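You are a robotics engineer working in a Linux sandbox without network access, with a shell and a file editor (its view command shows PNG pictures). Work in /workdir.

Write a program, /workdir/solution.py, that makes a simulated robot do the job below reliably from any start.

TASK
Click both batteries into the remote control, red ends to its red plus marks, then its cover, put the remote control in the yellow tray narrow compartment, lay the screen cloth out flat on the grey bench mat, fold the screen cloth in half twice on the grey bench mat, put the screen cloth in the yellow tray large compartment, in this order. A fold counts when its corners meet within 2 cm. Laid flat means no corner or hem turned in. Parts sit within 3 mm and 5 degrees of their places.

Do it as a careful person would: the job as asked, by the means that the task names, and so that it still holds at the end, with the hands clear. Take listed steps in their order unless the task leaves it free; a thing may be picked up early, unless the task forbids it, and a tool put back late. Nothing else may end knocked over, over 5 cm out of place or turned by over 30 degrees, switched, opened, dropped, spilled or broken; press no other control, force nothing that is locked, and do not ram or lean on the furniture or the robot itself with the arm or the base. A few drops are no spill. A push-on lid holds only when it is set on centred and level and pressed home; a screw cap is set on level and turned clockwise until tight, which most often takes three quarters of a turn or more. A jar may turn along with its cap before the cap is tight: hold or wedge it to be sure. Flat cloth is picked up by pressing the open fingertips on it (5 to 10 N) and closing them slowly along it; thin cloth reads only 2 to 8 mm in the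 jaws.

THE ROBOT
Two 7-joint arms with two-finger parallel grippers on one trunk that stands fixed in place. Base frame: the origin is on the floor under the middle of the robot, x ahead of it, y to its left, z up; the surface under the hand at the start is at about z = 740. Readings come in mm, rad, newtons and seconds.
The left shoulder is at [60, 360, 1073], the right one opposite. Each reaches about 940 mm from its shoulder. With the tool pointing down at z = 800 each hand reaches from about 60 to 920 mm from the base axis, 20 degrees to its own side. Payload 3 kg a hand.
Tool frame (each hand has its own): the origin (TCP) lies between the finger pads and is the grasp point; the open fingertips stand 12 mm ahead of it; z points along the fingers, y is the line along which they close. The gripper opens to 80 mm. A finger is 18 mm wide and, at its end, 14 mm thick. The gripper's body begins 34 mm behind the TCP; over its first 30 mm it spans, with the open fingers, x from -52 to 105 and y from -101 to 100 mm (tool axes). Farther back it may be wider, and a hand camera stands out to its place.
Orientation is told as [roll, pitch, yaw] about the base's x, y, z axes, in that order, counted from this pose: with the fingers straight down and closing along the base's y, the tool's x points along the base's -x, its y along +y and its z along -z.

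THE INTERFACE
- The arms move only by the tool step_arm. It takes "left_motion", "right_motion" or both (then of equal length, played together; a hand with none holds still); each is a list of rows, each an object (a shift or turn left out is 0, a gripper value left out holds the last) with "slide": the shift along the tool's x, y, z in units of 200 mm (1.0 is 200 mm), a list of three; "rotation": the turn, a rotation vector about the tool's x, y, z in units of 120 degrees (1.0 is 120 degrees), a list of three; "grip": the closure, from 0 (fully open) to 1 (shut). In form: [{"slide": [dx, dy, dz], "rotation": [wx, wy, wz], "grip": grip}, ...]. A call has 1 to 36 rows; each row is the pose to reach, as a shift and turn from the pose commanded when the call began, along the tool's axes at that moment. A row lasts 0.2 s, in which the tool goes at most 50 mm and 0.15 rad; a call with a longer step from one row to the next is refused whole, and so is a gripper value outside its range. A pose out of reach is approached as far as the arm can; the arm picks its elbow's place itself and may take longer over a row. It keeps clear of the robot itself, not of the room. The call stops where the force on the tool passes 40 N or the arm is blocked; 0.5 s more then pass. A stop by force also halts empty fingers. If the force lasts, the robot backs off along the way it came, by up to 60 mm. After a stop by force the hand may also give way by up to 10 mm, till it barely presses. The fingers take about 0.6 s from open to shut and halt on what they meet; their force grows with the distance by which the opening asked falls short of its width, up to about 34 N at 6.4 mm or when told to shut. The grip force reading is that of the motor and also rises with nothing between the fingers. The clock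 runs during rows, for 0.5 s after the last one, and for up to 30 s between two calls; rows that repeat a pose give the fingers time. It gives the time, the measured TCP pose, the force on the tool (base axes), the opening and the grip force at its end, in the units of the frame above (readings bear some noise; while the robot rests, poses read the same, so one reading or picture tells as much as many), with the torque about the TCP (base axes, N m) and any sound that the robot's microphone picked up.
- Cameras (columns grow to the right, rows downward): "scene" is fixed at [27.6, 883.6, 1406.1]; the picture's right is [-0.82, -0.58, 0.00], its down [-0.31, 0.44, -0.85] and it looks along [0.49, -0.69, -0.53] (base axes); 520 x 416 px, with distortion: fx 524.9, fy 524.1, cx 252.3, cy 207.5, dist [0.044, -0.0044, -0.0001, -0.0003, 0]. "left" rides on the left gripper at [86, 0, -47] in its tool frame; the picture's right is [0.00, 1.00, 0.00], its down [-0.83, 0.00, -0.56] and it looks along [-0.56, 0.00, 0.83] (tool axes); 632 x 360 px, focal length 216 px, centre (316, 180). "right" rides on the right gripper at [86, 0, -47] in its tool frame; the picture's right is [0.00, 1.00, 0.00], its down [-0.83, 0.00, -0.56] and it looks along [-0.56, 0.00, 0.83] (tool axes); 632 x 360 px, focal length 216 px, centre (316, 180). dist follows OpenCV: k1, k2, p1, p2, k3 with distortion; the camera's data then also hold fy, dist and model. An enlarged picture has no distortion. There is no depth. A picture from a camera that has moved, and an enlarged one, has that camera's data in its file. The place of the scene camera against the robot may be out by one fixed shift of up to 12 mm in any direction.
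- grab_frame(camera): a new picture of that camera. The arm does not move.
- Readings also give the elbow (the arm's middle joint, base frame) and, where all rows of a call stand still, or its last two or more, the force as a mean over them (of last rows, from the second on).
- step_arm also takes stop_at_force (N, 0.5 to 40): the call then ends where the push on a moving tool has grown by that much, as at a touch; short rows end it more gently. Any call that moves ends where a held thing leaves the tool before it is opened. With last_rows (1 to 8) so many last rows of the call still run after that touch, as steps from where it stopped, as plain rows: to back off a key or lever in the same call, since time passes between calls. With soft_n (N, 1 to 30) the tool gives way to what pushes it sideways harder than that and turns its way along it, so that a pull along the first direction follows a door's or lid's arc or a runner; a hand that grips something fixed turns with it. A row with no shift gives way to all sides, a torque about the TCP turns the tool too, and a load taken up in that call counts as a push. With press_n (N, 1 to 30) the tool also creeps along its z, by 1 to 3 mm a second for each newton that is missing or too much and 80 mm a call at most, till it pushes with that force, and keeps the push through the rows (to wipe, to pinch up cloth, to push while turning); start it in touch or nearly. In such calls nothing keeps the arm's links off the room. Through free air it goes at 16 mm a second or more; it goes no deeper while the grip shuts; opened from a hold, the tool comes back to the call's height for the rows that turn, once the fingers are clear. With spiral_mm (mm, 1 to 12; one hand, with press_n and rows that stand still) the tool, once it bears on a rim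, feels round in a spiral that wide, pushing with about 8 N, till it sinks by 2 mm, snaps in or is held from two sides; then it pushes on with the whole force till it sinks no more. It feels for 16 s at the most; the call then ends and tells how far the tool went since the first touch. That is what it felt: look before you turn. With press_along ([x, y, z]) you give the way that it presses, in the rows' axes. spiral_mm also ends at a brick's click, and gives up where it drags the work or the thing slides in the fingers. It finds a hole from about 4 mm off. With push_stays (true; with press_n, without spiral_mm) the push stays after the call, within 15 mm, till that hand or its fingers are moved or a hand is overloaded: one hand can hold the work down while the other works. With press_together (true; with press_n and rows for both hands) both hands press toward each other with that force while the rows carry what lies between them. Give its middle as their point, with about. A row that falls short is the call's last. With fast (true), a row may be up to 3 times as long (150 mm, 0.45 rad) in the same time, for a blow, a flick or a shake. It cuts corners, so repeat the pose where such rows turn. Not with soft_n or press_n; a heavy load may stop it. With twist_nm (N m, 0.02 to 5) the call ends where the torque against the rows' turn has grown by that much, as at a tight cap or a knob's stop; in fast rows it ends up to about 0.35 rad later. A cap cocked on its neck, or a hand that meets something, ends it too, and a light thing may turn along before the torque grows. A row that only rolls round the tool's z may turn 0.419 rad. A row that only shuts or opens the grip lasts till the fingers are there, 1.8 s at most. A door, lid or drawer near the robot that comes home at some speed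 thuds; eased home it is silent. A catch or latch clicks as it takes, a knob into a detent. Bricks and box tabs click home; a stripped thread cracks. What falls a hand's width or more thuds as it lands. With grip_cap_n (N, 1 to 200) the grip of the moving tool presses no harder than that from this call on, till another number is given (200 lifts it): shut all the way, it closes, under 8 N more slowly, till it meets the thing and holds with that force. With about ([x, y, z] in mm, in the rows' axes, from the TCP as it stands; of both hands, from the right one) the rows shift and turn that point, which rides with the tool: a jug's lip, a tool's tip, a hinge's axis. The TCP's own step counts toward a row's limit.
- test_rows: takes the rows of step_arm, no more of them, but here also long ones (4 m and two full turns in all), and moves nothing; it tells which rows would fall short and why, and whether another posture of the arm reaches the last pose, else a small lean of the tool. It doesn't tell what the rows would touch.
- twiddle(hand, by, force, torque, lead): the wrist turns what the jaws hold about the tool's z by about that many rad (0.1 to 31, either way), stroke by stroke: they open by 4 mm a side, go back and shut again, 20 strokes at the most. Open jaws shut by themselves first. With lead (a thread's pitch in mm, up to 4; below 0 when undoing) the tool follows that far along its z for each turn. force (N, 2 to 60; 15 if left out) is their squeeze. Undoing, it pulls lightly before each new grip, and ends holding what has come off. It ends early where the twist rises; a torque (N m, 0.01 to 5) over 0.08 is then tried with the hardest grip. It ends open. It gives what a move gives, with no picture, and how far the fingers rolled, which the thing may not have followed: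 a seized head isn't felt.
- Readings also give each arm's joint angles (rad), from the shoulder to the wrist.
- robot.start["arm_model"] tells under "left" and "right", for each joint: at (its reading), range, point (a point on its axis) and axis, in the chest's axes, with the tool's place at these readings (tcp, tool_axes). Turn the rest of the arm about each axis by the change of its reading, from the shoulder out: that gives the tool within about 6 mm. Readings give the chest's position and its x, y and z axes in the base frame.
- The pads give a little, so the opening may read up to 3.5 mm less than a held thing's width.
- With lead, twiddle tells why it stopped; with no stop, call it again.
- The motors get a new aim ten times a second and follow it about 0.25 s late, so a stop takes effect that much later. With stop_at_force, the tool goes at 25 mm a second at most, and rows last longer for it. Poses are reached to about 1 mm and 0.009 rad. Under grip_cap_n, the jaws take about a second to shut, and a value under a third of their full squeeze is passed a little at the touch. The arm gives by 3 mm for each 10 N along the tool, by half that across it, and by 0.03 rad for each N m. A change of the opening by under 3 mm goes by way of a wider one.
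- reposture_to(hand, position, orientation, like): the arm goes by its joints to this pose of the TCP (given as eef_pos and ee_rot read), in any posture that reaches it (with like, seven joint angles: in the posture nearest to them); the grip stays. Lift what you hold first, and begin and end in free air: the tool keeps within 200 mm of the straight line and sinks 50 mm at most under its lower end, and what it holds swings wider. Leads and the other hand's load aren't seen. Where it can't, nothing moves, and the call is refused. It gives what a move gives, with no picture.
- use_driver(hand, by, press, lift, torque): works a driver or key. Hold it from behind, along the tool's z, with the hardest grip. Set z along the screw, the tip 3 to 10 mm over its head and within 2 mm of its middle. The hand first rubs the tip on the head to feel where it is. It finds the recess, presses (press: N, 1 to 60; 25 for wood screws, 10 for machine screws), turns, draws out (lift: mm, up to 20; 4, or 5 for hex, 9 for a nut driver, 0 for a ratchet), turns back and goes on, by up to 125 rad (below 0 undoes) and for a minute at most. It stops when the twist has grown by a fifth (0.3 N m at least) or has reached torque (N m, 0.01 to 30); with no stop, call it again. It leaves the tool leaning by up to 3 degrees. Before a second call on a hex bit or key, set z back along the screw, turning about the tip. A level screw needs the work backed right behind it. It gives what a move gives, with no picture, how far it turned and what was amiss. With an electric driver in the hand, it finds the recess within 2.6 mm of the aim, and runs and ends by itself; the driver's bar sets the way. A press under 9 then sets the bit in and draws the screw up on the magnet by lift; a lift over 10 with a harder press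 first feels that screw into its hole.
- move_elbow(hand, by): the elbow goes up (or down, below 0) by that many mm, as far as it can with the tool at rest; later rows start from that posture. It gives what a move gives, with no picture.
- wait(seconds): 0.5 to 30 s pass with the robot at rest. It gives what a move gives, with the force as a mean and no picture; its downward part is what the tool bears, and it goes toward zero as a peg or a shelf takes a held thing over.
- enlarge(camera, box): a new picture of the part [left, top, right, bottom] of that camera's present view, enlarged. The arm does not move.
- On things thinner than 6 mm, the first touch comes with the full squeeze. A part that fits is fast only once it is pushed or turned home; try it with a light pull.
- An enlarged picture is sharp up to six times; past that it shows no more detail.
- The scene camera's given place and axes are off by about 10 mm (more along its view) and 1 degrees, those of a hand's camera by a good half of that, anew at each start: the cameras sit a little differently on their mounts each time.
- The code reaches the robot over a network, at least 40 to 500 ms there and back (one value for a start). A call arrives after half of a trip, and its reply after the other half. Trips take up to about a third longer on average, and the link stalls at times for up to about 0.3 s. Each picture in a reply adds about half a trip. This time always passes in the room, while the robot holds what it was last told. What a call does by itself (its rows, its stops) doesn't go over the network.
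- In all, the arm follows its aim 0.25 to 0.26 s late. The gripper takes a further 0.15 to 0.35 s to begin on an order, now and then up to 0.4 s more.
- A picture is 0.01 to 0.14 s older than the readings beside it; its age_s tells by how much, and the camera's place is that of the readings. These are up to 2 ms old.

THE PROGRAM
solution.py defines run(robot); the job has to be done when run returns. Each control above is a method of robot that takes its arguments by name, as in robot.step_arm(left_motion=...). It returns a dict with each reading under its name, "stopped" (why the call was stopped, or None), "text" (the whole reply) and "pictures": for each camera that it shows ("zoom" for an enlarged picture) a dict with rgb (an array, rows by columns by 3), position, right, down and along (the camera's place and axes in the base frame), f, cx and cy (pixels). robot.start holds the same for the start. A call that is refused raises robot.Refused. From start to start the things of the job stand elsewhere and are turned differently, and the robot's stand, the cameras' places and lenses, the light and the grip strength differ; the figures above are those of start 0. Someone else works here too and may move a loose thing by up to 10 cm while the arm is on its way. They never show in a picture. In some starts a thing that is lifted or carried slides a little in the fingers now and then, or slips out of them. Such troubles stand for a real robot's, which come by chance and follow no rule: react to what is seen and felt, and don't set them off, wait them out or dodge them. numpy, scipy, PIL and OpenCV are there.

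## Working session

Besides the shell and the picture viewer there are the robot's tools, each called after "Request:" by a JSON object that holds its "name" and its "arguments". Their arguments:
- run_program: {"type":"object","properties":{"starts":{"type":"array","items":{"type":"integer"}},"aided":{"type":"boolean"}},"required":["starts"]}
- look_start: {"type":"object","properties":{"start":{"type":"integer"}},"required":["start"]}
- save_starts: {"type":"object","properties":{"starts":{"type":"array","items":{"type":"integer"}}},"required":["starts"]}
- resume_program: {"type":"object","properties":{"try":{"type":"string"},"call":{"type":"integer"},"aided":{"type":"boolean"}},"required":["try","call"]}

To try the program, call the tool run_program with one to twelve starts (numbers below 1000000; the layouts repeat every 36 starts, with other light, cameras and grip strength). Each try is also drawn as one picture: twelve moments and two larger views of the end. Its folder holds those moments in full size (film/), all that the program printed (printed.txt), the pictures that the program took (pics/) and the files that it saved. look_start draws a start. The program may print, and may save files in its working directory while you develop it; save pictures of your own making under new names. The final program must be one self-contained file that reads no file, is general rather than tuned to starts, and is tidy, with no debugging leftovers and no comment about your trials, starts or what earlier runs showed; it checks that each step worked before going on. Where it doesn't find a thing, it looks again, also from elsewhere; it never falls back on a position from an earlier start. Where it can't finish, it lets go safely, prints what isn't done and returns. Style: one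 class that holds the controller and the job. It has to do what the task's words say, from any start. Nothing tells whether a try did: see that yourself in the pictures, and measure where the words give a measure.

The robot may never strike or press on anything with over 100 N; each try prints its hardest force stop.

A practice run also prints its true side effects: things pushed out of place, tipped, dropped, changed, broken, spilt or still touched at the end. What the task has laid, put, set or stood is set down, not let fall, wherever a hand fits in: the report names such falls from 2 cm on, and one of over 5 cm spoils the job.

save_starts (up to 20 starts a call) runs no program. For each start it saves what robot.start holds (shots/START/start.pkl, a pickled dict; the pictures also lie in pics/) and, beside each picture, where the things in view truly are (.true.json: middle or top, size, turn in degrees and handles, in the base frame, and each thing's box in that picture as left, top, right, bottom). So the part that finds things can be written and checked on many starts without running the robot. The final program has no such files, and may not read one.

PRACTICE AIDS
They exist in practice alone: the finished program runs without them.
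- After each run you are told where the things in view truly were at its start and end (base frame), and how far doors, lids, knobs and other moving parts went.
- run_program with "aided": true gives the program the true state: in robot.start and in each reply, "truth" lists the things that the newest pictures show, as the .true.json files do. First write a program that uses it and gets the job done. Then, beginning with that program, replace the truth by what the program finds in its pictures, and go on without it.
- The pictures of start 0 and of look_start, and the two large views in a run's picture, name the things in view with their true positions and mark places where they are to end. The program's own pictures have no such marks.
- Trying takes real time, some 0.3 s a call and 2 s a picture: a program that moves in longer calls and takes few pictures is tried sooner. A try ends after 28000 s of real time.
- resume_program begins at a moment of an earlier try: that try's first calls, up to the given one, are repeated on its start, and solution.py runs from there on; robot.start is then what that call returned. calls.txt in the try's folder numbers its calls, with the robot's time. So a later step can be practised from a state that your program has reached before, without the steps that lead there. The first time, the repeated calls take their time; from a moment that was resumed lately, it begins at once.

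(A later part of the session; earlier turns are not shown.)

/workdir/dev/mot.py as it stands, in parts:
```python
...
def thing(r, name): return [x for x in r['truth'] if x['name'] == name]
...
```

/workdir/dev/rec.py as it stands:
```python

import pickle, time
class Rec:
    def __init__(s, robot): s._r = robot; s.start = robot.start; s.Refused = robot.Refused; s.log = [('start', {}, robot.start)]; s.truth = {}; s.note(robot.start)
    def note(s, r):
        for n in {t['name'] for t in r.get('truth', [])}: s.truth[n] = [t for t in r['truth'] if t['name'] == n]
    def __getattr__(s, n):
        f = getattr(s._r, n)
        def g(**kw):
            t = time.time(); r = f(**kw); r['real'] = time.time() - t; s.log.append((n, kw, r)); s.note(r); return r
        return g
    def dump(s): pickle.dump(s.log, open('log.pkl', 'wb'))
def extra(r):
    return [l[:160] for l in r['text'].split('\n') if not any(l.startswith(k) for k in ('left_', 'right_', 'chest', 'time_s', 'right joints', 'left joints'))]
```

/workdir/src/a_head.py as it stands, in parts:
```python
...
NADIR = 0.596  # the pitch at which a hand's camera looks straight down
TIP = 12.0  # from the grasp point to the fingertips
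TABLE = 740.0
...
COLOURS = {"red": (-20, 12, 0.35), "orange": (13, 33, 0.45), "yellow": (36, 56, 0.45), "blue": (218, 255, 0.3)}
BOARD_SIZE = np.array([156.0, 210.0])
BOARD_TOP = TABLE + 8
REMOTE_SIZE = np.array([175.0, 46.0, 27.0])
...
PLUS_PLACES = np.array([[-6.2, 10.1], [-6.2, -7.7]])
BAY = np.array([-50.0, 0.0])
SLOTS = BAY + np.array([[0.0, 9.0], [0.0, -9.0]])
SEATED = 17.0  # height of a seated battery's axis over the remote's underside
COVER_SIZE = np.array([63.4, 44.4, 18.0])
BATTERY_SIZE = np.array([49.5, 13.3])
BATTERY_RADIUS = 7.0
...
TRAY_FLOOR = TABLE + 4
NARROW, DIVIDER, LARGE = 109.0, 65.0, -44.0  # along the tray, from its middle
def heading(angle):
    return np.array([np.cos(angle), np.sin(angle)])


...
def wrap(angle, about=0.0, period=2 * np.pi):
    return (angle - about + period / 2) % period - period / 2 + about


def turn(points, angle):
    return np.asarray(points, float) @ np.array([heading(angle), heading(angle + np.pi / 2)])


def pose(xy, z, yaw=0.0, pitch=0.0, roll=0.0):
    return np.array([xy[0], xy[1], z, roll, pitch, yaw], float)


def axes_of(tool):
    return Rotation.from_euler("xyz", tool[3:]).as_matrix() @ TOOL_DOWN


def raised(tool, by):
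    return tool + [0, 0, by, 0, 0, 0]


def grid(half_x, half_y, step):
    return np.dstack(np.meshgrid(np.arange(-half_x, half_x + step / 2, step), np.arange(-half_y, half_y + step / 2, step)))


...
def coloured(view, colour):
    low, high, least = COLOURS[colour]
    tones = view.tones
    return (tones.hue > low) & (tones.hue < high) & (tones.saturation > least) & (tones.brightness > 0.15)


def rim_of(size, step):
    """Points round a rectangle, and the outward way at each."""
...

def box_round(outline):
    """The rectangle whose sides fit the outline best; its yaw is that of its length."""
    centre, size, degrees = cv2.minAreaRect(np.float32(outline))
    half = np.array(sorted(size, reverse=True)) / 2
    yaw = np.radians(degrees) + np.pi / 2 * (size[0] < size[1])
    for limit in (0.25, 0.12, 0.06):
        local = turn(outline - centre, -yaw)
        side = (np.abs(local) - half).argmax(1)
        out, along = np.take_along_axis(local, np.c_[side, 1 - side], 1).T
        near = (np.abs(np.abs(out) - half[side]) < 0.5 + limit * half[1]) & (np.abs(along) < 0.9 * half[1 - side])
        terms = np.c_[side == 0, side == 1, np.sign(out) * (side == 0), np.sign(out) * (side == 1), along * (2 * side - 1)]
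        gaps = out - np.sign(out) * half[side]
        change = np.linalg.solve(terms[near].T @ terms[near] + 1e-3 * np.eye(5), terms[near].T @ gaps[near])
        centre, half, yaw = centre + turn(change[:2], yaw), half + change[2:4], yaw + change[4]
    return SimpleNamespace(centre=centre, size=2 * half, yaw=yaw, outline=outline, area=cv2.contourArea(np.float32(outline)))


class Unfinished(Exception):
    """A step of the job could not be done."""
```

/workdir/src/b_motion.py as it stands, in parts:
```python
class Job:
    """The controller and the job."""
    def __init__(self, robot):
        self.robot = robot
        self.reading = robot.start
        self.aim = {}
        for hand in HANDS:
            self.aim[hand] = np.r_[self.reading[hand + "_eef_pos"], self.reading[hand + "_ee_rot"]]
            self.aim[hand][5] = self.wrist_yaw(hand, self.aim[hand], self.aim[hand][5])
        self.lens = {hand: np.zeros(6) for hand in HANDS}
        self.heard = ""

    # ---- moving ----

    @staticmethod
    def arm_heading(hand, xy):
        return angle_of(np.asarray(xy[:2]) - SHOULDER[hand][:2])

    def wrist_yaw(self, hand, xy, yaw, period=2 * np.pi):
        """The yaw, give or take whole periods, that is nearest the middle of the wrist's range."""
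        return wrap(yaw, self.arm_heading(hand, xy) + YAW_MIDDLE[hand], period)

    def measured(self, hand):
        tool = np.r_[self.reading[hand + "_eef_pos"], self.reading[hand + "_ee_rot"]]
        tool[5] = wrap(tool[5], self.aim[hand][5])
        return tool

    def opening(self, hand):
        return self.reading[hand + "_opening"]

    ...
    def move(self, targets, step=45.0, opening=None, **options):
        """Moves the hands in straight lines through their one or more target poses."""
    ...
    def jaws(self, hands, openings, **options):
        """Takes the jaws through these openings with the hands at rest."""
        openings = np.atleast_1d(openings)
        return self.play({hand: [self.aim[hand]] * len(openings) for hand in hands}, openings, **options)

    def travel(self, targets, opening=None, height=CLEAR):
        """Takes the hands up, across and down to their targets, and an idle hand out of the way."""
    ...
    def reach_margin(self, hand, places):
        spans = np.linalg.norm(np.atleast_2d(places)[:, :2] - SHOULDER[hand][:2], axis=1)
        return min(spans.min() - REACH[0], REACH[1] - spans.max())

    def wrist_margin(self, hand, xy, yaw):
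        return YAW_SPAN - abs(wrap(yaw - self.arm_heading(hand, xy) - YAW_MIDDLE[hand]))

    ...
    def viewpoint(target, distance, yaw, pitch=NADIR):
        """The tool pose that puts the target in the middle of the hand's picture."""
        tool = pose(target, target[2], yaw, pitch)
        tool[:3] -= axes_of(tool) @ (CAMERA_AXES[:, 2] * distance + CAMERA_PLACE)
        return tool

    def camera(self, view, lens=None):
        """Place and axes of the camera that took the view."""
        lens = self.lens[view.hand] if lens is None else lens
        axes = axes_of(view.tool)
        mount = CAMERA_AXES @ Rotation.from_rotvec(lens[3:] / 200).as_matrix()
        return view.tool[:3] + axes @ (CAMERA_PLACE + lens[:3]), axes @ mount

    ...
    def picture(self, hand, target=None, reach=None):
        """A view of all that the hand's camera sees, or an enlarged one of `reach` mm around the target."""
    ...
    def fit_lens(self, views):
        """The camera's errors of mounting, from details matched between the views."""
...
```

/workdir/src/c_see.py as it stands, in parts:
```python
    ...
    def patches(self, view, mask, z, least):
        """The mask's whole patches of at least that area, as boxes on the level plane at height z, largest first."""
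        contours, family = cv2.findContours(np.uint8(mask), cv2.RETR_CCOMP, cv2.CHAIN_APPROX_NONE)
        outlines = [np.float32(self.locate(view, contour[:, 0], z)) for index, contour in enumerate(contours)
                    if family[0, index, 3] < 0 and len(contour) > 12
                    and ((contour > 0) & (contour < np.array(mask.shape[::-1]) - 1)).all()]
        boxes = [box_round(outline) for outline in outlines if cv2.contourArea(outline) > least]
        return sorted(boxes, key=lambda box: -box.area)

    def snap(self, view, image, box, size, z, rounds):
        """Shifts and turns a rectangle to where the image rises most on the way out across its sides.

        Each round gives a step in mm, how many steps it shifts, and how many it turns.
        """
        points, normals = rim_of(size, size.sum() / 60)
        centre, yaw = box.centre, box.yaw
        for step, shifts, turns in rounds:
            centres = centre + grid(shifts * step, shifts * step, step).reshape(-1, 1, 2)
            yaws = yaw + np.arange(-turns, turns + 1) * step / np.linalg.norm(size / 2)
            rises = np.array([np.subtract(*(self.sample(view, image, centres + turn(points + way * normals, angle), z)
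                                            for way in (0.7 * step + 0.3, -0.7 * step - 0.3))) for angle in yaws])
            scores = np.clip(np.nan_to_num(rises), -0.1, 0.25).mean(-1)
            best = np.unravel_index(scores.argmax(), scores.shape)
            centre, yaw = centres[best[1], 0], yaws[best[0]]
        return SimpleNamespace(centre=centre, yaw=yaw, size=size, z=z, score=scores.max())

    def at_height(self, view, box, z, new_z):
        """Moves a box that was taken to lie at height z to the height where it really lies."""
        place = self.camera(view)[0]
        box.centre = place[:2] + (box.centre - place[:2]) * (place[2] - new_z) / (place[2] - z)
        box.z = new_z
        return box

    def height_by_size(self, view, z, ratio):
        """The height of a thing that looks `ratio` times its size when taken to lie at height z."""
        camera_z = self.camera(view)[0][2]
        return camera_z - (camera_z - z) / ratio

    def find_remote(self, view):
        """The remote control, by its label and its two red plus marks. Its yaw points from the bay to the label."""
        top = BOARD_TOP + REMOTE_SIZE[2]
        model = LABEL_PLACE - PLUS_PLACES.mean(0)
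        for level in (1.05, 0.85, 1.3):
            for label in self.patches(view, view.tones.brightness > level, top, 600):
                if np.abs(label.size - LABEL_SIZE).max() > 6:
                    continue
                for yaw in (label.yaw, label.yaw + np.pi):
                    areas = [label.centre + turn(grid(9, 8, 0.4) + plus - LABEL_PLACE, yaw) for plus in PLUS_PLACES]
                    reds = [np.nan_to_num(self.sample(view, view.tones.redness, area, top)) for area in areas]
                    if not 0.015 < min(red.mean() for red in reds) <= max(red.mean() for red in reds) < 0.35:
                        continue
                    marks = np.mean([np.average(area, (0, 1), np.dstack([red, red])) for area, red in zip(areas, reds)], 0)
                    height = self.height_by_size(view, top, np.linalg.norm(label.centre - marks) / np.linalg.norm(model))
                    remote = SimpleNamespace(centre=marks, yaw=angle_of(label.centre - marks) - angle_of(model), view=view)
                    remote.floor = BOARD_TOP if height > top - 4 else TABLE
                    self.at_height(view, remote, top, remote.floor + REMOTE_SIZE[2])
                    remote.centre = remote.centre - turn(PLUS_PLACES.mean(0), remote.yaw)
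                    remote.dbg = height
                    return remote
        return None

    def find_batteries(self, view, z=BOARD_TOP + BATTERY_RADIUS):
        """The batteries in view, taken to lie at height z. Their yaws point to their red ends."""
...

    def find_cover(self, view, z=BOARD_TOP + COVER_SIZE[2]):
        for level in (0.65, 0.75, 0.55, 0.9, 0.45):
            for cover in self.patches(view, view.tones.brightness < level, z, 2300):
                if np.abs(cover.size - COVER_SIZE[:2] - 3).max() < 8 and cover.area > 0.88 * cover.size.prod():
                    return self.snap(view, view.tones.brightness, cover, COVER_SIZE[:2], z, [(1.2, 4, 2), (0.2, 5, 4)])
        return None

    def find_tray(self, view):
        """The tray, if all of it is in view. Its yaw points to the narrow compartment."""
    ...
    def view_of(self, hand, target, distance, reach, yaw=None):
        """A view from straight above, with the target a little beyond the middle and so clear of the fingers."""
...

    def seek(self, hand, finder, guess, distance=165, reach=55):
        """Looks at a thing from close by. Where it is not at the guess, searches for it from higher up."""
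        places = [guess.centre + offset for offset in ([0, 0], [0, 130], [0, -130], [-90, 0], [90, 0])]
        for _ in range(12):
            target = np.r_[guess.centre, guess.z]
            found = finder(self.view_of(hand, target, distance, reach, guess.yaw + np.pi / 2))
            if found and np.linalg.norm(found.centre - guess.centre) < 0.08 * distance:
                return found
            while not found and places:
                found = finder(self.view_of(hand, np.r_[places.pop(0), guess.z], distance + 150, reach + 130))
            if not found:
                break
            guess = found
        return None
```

View /workdir/v/a.png

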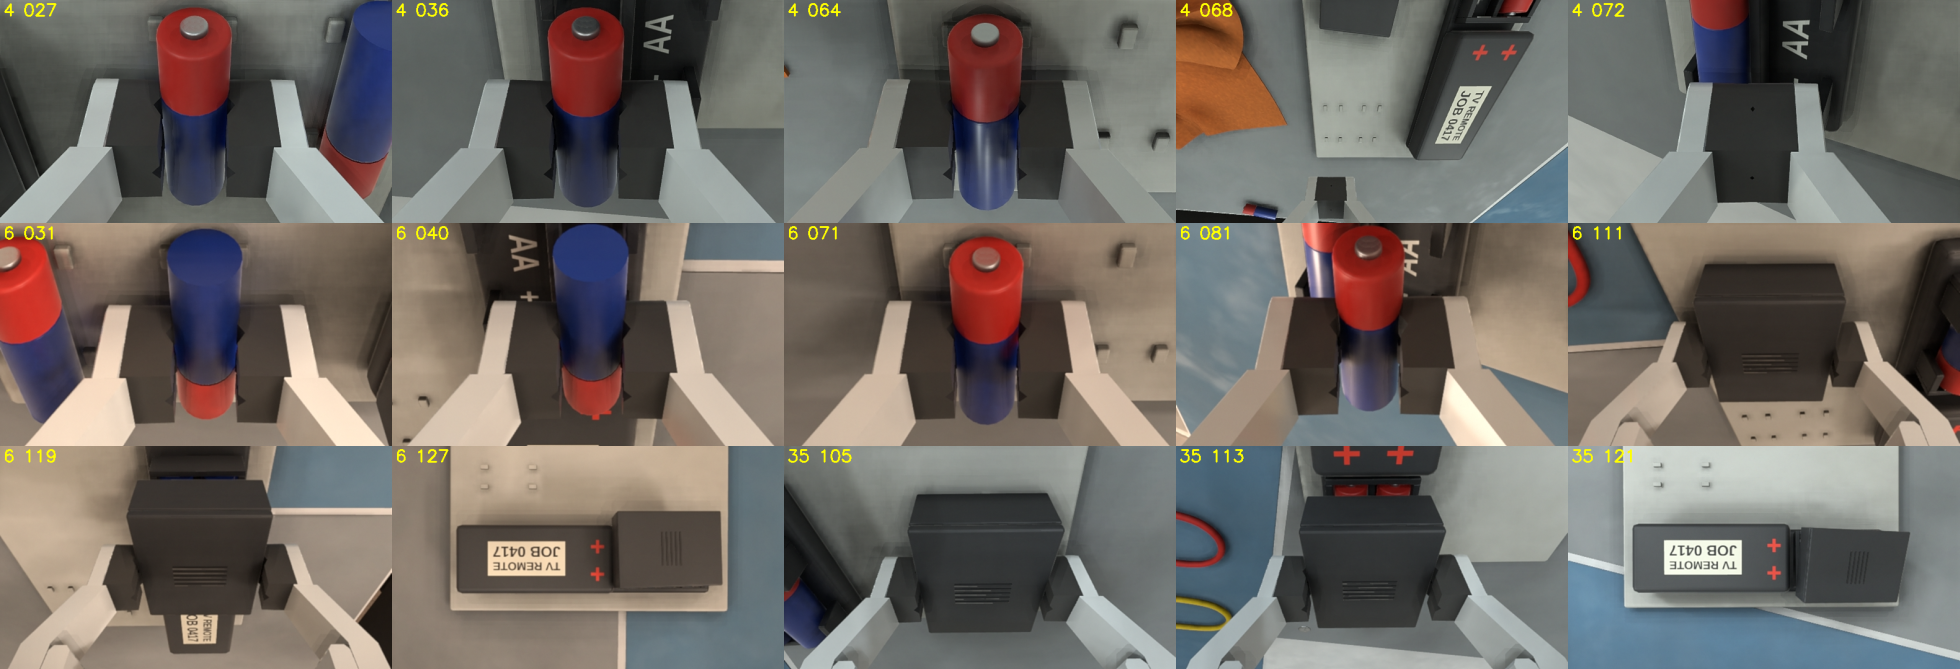

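```bash
cd /workdir && python3 - <<'E'
s=open('/workdir/src/a_head.py').read()
s=s.replace("BAY = np.array([-50.0, 0.0])\nSLOTS = BAY + np.array([[0.0, 9.0], [0.0, -9.0]])","BAY = np.array([-51.0, 0.2])\nSLOTS = BAY + np.array([[0.2, 8.8], [0.2, -8.8]])")
s=s.replace("SEATED = 17.0 ","SEATED = 16.0 ")
s=s.replace("BOARD_SIZE = np.array([156.0, 210.0])","MAT_SIZE = np.array([448.0, 899.0])\nBOARD_SIZE = np.array([210.0, 156.0])")
s=s.replace('''def box_round''','''def box(centre, yaw, z, size=None):
    return SimpleNamespace(centre=np.array(centre[:2], float), yaw=yaw, z=z, size=size)


def gap_to(thing, points):
    """How far the points lie outside the thing's rectangle; below zero inside it."""
    over = np.abs(turn(points - thing.centre, -thing.yaw)) - thing.size / 2
    return np.linalg.norm(np.maximum(over, 0), axis=-1) + np.minimum(over.max(-1), 0)


def box_round''')
open('/workdir/src/a_head.py','w').write(s)
s=open('/workdir/src/c_see.py').read()
s=s.replace('''                    remote.floor = BOARD_TOP if height > top - 4 else TABLE
                    self.at_height(view, remote, top, remote.floor + REMOTE_SIZE[2])
''','''                    remote.floor = self.floor_at(height - REMOTE_SIZE[2], (TABLE, TRAY_FLOOR, BOARD_TOP))
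                    self.at_height(view, remote, top, remote.floor + REMOTE_SIZE[2])
''')
s=s.replace('''    def find_remote(''','''    @staticmethod
    def floor_at(height, floors):
        """The floor that is at about this height, else the height itself."""
        nearest = min(floors, key=lambda floor: abs(floor - height))
        return nearest if height < nearest + 4.5 else min(height, TABLE + 45)

    def find_remote(''')
s=s.replace("self.snap(view, view.tones.brightness, cover,","self.snap(view, view.tones.brightness, cover,")
s=s.replace("def snap(self, view, image, box, size","def snap(self, view, image, guess, size").replace("centre, yaw = box.centre, box.yaw","centre, yaw = guess.centre, guess.yaw")
s=s.replace('''    def at_height(self, view, box, z, new_z):
        """Moves a box that was taken to lie at height z to the height where it really lies."""
        place = self.camera(view)[0]
        box.centre = place[:2] + (box.centre - place[:2]) * (place[2] - new_z) / (place[2] - z)
        box.z = new_z
        return box
''','''    def at_height(self, view, thing, z, new_z):
        """Moves a thing that was taken to lie at height z to the height where it really lies."""
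        place = self.camera(view)[0]
        thing.centre = place[:2] + (thing.centre - place[:2]) * (place[2] - new_z) / (place[2] - z)
        thing.z = new_z
        return thing
''')
s=s.replace("key=lambda box: -box.area","key=lambda patch: -patch.area")
s=s.replace('''    def find_cover(self, view, z=BOARD_TOP + COVER_SIZE[2]):
        for level in (0.65, 0.75, 0.55, 0.9, 0.45):
            for cover in self.patches(view, view.tones.brightness < level, z, 2300):
                if np.abs(cover.size - COVER_SIZE[:2] - 3).max() < 8 and cover.area > 0.88 * cover.size.prod():
                    return self.snap(view, view.tones.brightness, cover, COVER_SIZE[:2], z, [(1.2, 4, 2), (0.2, 5, 4)])
        return None
''','''    def find_loose_battery(self, view):
        """Of the batteries that lie in no slot, the one nearest to where the last was."""
        seated = self.remote.floor + SEATED
        loose = [battery for battery in self.find_batteries(view, seated) if self.slot_of(battery) is None]
        for battery in loose:
            height = self.height_by_size(view, seated, battery.size[0] / BATTERY_SIZE[0]) - BATTERY_RADIUS
            self.at_height(view, battery, seated, self.floor_at(height, (TABLE, BOARD_TOP)) + BATTERY_RADIUS)
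        return min(loose, key=lambda battery: np.linalg.norm(battery.centre - self.battery.centre), default=None)

    def find_cover(self, view):
        for level in (0.65, 0.75, 0.55, 0.9, 0.45):
            for cover in self.patches(view, view.tones.brightness < level, BOARD_TOP + COVER_SIZE[2], 2200):
                if np.abs(cover.size - COVER_SIZE[:2] - 2).max() < 9 and cover.area > 0.88 * cover.size.prod():
                    z = (BOARD_TOP if self.board and gap_to(self.board, cover.centre) < 0 else TABLE) + COVER_SIZE[2]
                    self.at_height(view, cover, BOARD_TOP + COVER_SIZE[2], z)
                    return self.snap(view, view.tones.brightness, cover, COVER_SIZE[:2], z, [(1.2, 4, 2), (0.2, 5, 4)])
        return None

    def find_board(self, view, guess):
        board = self.snap(view, -view.tones.brightness, guess, BOARD_SIZE, BOARD_TOP, [(6, 20, 10), (2, 3, 3), (0.7, 3, 3)])
        print('  board', board.centre.round(1), np.degrees(board.yaw).round(1), round(board.score, 2))
        return board if board.score > 0.05 else None

    def find_mat(self, view):
        """The grey mat lies square to the robot, between paler or coloured surfaces."""
        outside = view.tones.brightness + view.tones.saturation
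        mat = self.snap(view, outside, box([500, 100], 0, TABLE), MAT_SIZE, TABLE, [(4, 45, 0), (1.5, 3, 0)])
        print('  mat', mat.centre.round(1), round(mat.score, 2))
        return mat if mat.score > 0.06 else None

    def find_cloth(self, view):
        """The largest orange patch on the mat."""
        for patch in self.patches(view, coloured(view, "orange"), TABLE + 2, 9000):
            if gap_to(self.mat, patch.centre) < 0:
                patch.z, patch.view = TABLE + 2, view
                return patch
        return None
''')
i=s.index("    def seek(")
s=s[:i]+'''    def seek(self, name, finder, distance=165, reach=55):
        """Looks at a thing from close by. Where it is not at its last place, searches for it from higher up."""
        guess = getattr(self, name)
        places = [guess.centre + offset for offset in ([0, 0], [0, 170], [0, -170], [-90, 60], [90, -60], [0, 380])]
        for _ in range(12):
            target = np.r_[guess.centre, guess.z]
            found = finder(self.view_of(self.hand_for(target), target, distance, reach, guess.yaw + np.pi / 2))
            if found and np.linalg.norm(found.centre - guess.centre) < 0.08 * distance:
                setattr(self, name, found)
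                return found
            while not found and places:
                target = np.r_[np.clip(places.pop(0), [340, -450], [660, 550]), guess.z]
                found = finder(self.view_of(self.hand_for(target), target, max(distance, 320), reach + 130))
            if not found:
                break
            guess = found
        raise Unfinished(f"the {name} is not to be found")
'''
open('/workdir/src/c_see.py','w').write(s)
s=open('/workdir/src/b_motion.py').read()
s=s.replace('''        self.heard = ""
''','''        self.heard = ""
        self.mat = self.tray = self.board = self.remote = self.battery = self.cover = self.cloth = None
''')
s=s.replace('''    def wrist_margin(''','''    def hand_for(self, place):
        """The hand to look at a place: the right one, unless the place is on the left or out of its reach."""
        return "right" if place[1] < 30 and self.reach_margin("right", place) > -60 else "left"

    def wrist_margin(''')
open('/workdir/src/b_motion.py','w').write(s)
E
cat > src/d_remote.py <<'E'

    # ---- getting ready ----

    def calibrate(self, hand, target):
        """Finds how the hand's camera sits on its mount, from five views of a thing that shows detail."""
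        facing = self.arm_heading(hand, target)
        for swing in (0.9, 0.6):
            views = []
            for yaw, pitch, distance, shift in ((0, NADIR, 260, (0, 0)), (swing, NADIR, 200, (0, 60)), (0, 0.15, 190, (0, 0)),
                                                (-swing, NADIR, 200, (0, -60)), (0, NADIR, 190, (60, 0))):
                middle = target + np.r_[turn(shift, facing + yaw), 0]
                self.travel({hand: self.viewpoint(middle, distance, facing + yaw, pitch)})
                views.append(self.picture(hand, target, 95))
            lens = self.fit_lens(views)
            print('  lens', hand, lens if lens is None else lens.round(1), getattr(self, 'debug', 0))
            if lens is not None:
                self.lens[hand] = lens
                return

    def survey(self):
        """Finds all the things of the job roughly, and calibrates both cameras on them."""
        for x, shift in ((480, 0), (540, -110), (430, 110), (560, 60)):
            targets = {"left": np.array([x, 280 + shift, TABLE]), "right": np.array([x, -200 + shift, TABLE])}
            self.travel({hand: self.viewpoint(target, 370, 0) for hand, target in targets.items()})
            left, right = self.picture("left"), self.picture("right")
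            near = self.picture("right", targets["right"], 210)
            self.mat = self.mat or self.find_mat(right) or self.find_mat(left)
            self.tray = self.tray or self.find_tray(left)
            self.cloth = self.cloth or self.mat and (self.find_cloth(left) or self.find_cloth(right))
            self.battery = self.battery or next(iter(self.find_batteries(near)), None)
            self.board = self.board or self.battery and self.find_board(near, self.battery)
            if self.mat and self.tray and self.cloth and self.board:
                break
        else:
            raise Unfinished("the things of the job are not all to be found")
        self.remote = self.find_remote(near) or self.board
        self.cover = self.find_cover(near) or self.board
        self.calibrate("left", np.r_[self.cloth.centre, TABLE + 15])
        self.calibrate("right", np.r_[self.board.centre, TABLE + 15])

    def free_place(self, size, near, yaws, hands):
        """A place on the mat, close to `near` and within the hands' reach, with room for a thing of that size."""
        places = (self.mat.centre + grid(220, 440, 10)).reshape(-1, 2)
        reach = np.array([min(self.reach_margin(hand, place) for hand in hands) for place in places])
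        scores = []
        for yaw in yaws:
            points = places[:, None] + turn(rim_of(size, 20)[0], yaw)
            room = np.min([gap_to(thing, points) for thing in (self.board, self.tray, self.cloth)]
                          + [30 - gap_to(self.mat, points)], 0).min(1)
            scores.append(np.minimum(np.minimum(room, reach), 20) - 0.02 * np.linalg.norm(places - near, axis=1))
        best = np.unravel_index(np.argmax(scores), np.shape(scores))
        return box(places[best[1]], yaws[best[0]], TABLE)

    # ---- handling rigid things ----

    def ways_to_carry(self, thing, goal):
        """Each hand's ways to take the thing to the goal, as (margin in mm, hand, half turn of the grip), best first."""
        ways = [(min(self.reach_margin(hand, [thing.centre, goal.centre]), 30 + 5 * (hand == "right"),
                     *(200 * self.wrist_margin(hand, end.centre, end.yaw + flip) - 20 for end in (thing, goal))), hand, flip)
                for hand in HANDS for flip in (0, np.pi)]
        return sorted(ways, reverse=True)

    def tool_at(self, hand, thing, z, flip=0.0):
        return pose(thing.centre, z, self.wrist_yaw(hand, thing.centre, thing.yaw + flip))

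    def grasp(self, hand, tool, width):
        """Closes the jaws at the pose. Tells whether they hold something of that width; if not, they let go."""
        self.travel({hand: raised(tool, 30)}, opening=width + 14, height=805)
        self.move({hand: tool}, step=10, stop_at_force=8)
        if np.abs(self.aim[hand] - tool)[:3].max() < 4:
            self.jaws([hand], [0, 0])
            if self.holds(hand, width):
                return True
        print('  no grasp', (self.aim[hand] - tool).round(1), self.opening(hand), extra(self.reading))
        self.let_go(hand, width + 14)
        return False

    def holds(self, hand, width):
        return -4 < self.opening(hand) - width < 2.5

    def carry(self, hand, tool, height, width):
        """Takes what the hand holds slowly to over the pose, at that height. Tells whether it is still held."""
        over = np.r_[tool[:2], height, tool[3:]]
        reached = self.move({hand: [np.r_[self.aim[hand][:2], height, self.aim[hand][3:]], over]}, step=16)
        if not reached: print('  carry', (self.aim[hand] - over).round(2), self.opening(hand), extra(self.reading))
        return reached and self.holds(hand, width)

    def lower(self, hand, tool, start, beyond, force=5):
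        """Lowers what the hand holds until it touches, and gives how far over the pose that was."""
        self.move({hand: raised(tool, start)}, step=10, stop_at_force=12)
        self.move({hand: raised(tool, -beyond)}, step=2.5, stop_at_force=force)
        print('  lower', (self.measured(hand) - tool)[:3].round(1), self.opening(hand), self.heard[-12:])
        return self.measured(hand)[2] - tool[2]

    def let_go(self, hand, opening):
        self.jaws([hand], [opening] * 2)
        self.move({hand: raised(self.aim[hand], 30)}, step=15)

    def set_down(self, hand, tool, height, width):
        if self.carry(hand, tool, height, width) or self.holds(hand, width):
            self.lower(hand, np.r_[self.aim[hand][:2], tool[2], self.aim[hand][3:]], 12, 14)
        self.let_go(hand, width + 6)

    def true_up(self, hand, tool):
        """The pose, corrected for how far the hand stands off its aim as its camera's data tell."""
        return tool - np.r_[(self.picture(hand).tool - self.aim[hand])[:2], 0, 0, 0, 0]

    def press(self, xy, top, yaw, force):
        """Presses a part down with the shut fingertips, and gives how far over `top` it then stands."""
        hand = max(HANDS, key=lambda hand: min(self.reach_margin(hand, xy), 5 * (hand == "right")))
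        tool = pose(xy, top + TIP, self.wrist_yaw(hand, xy, yaw, np.pi))
        self.travel({hand: raised(tool, 18)}, opening=0, height=805)
        self.move({hand: raised(tool, -0.35 * force)}, step=2.5, stop_at_force=force)
        over = self.measured(hand)[2] - tool[2]
        print('  press', round(over, 1), self.reading[hand + '_wrist_force'], self.heard[-12:])
        self.move({hand: raised(self.aim[hand], 25)})
        return over

    # ---- the remote control ----

    def see_remote(self):
        return self.seek("remote", self.find_remote, reach=72)

    def on_remote(self, local):
        return box(self.remote.centre + turn(local, self.remote.yaw), self.remote.yaw, self.remote.floor)

    def slot_of(self, battery):
        """The slot in which the battery lies with its red end to the plus mark, if any."""
        for index, slot in enumerate(SLOTS):
            offset = turn(battery.centre - self.on_remote(slot).centre, -self.remote.yaw)
            if (np.abs(offset) < [4.5, 2.5]).all() and abs(wrap(battery.yaw - self.remote.yaw)) < 0.12:
                return index
        return None

    def insert_battery(self, slot, tilt):
        """Lays a loose battery in the slot, with the hand tilted away from the other slot by that angle."""
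        battery = self.seek("battery", self.find_loose_battery)
        goal = self.on_remote(slot)
        width, depth = 2 * BATTERY_RADIUS, 8.5 if tilt else 7.5
        height = max(goal.z + REMOTE_SIZE[2], battery.z) + depth + 13
        margin, hand, flip = self.ways_to_carry(battery, goal)[0]
        direct = margin > -15
        if not direct:
            hands = [max(HANDS, key=lambda hand: self.reach_margin(hand, end.centre)) for end in (battery, goal)]
            goal = self.free_place(np.array([60.0, 60.0]), battery.centre, [goal.yaw + np.pi / 2], hands)
            margin, hand, flip = self.ways_to_carry(battery, goal)[0]
        print(' battery', battery.centre.round(), battery.z, hand, round(margin), direct)
        grip = self.tool_at(hand, battery, battery.z + depth, flip)
        if not self.grasp(hand, grip, width):
            return
        if not direct:
            self.battery = goal
            return self.set_down(hand, self.tool_at(hand, goal, goal.z + BATTERY_RADIUS + depth, flip), height, width)
        tool = self.tool_at(hand, goal, goal.z + SEATED + 4.5, flip)
        tool[3] = -tilt * np.sign(slot[1]) * np.cos(flip)
        tool[:3] -= axes_of(tool)[:, 2] * depth
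        if self.carry(hand, tool, height, width) and -2.5 < self.lower(hand, self.true_up(hand, tool), 12, 5) < 9:
            return self.let_go(hand, width + 6)
        self.set_down(hand, grip, height, width)

    def fit_batteries(self):
        pressed = set()
        for _ in range(16):
            remote = self.see_remote()
            filled = {self.slot_of(battery) for battery in self.find_batteries(remote.view, remote.floor + SEATED)} - {None}
            pressed &= filled
            if len(pressed) == len(SLOTS):
                return
            if filled - pressed:
                index = min(filled - pressed)
                top = remote.floor + SEATED + BATTERY_RADIUS
                if self.press(self.on_remote(SLOTS[index]).centre, top, remote.yaw, 20) < 1.2:
                    pressed.add(index)
            else:
                outward = [np.linalg.norm(self.on_remote(slot * [1, 11]).centre - self.cloth.centre) for slot in SLOTS]
                index = min({0, 1} - filled, key=outward.__getitem__)
                self.insert_battery(SLOTS[index], 0.35 * len(filled))
        raise Unfinished("the batteries do not click in")

    def fit_cover(self):
        width = COVER_SIZE[1]
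        for _ in range(7):
            cover = self.seek("cover", self.find_cover)
            remote = self.see_remote()
            goal = self.on_remote(BAY)
            cover.yaw = wrap(cover.yaw, goal.yaw, np.pi)
            _, hand, flip = self.ways_to_carry(cover, goal)[0]
            grip = self.tool_at(hand, cover, cover.z - 1, flip)
            if not self.grasp(hand, grip, width):
                continue
            tool = self.tool_at(hand, goal, remote.z - 1, flip)
            if self.carry(hand, tool, tool[2] + 25, width):
                tool = self.true_up(hand, tool)
                for nudge in ([0, 0], [-1.2, 0], [-0.4, 1.0], [-0.4, -1.0], [1.0, 0]):
                    over = self.lower(hand, tool + np.r_[turn(nudge, goal.yaw), 0, 0, 0, 0], 23, 6, force=7)
                    if over < 7 or not self.holds(hand, width):
                        break
                    self.move({hand: raised(self.aim[hand], 4)})
                if -3 < over < 7:
                    self.let_go(hand, width + 12)
                    self.see_remote()
                    if abs(self.press(self.on_remote(BAY).centre, remote.z, remote.yaw, 25)) < 1.8:
                        return
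                    continue
            self.set_down(hand, grip, tool[2] + 25, width)
        raise Unfinished("the cover does not click on")

    def see_tray(self):
        return self.seek("tray", self.find_tray, distance=400, reach=170)

    def in_tray(self, along):
        return box(self.tray.centre + along * heading(self.tray.yaw), self.tray.yaw + np.pi / 2, TRAY_FLOOR)

    def move_remote(self, goal):
        """Sets the remote control down at the goal, either way round, or as far on the way as one hand can."""
        remote, width = self.remote, REMOTE_SIZE[1]
        goals = [box(goal.centre, goal.yaw + end, goal.z) for end in (0, np.pi)]
        (margin, hand, flip), goal = max(((self.ways_to_carry(remote, goal)[0], goal) for goal in goals), key=lambda way: way[0][0])
        if margin < -15:
            goal = self.free_place(REMOTE_SIZE[:2] + [0, 50], goal.centre, [0, np.pi / 4, np.pi / 2, -np.pi / 4], HANDS)
            goals = [box(goal.centre, goal.yaw + end, goal.z) for end in (0, np.pi)]
            (margin, hand, flip), goal = max(((self.ways_to_carry(remote, goal)[0], goal) for goal in goals), key=lambda way: way[0][0])
        print(' remote', remote.centre.round(), remote.floor, goal.centre.round(), hand, round(margin))
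        rise = REMOTE_SIZE[2] - 3
        if self.grasp(hand, self.tool_at(hand, remote, remote.floor + rise, flip), width):
            self.set_down(hand, self.tool_at(hand, goal, goal.z + rise, flip), TABLE + 54 + rise, width)
            self.remote = box(self.aim[hand], goal.yaw, goal.z + REMOTE_SIZE[2])

    def stow_remote(self):
        for _ in range(8):
            self.see_tray()
            remote, goal = self.see_remote(), self.in_tray(NARROW)
            offset = turn(remote.centre - goal.centre, -goal.yaw)
            print('  offset', offset.round(1), remote.dbg)
            if (np.abs(offset) < 20).all() and abs(wrap(remote.yaw - goal.yaw, 0, np.pi)) < 0.2 and remote.floor < TRAY_FLOOR + 6:
                return
            self.move_remote(goal)
        raise Unfinished("the remote control does not go into the tray")
E
cat > dev/t6.py <<'E'
def run(robot):
    t0 = time.time(); robot = Rec(robot); j = Job(robot)
    try:
        j.survey(); j.fit_batteries(); j.fit_cover(); j.stow_remote(); print('DONE')
    except Unfinished as e: print('NOT DONE', e)
    print('real', round(time.time() - t0))
E
cat > dev/build.sh <<'E'
#!/bin/bash
# build.sh tN : experiment build; all prints go to log.txt, only lines starting with '!' are printed
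cd /workdir; { cat src/*.py dev/rec.py; cat <<'P'
import builtins, os
def print(*a, **k):
    s = ' '.join(str(x) for x in a); open('log.txt', 'a').write(s + '\n')
    if s.startswith(('!', 'DONE', 'NOT DONE', 'real')): builtins.print(s)
N = int(os.getcwd().split('start')[-1].split('/')[0]) if 'start' in os.getcwd() else 0
P
cat dev/$1.py; } > solution.py; python3 -m py_compile solution.py
E
chmod +x dev/build.sh; dev/build.sh t6
```

```text
(no output)
```

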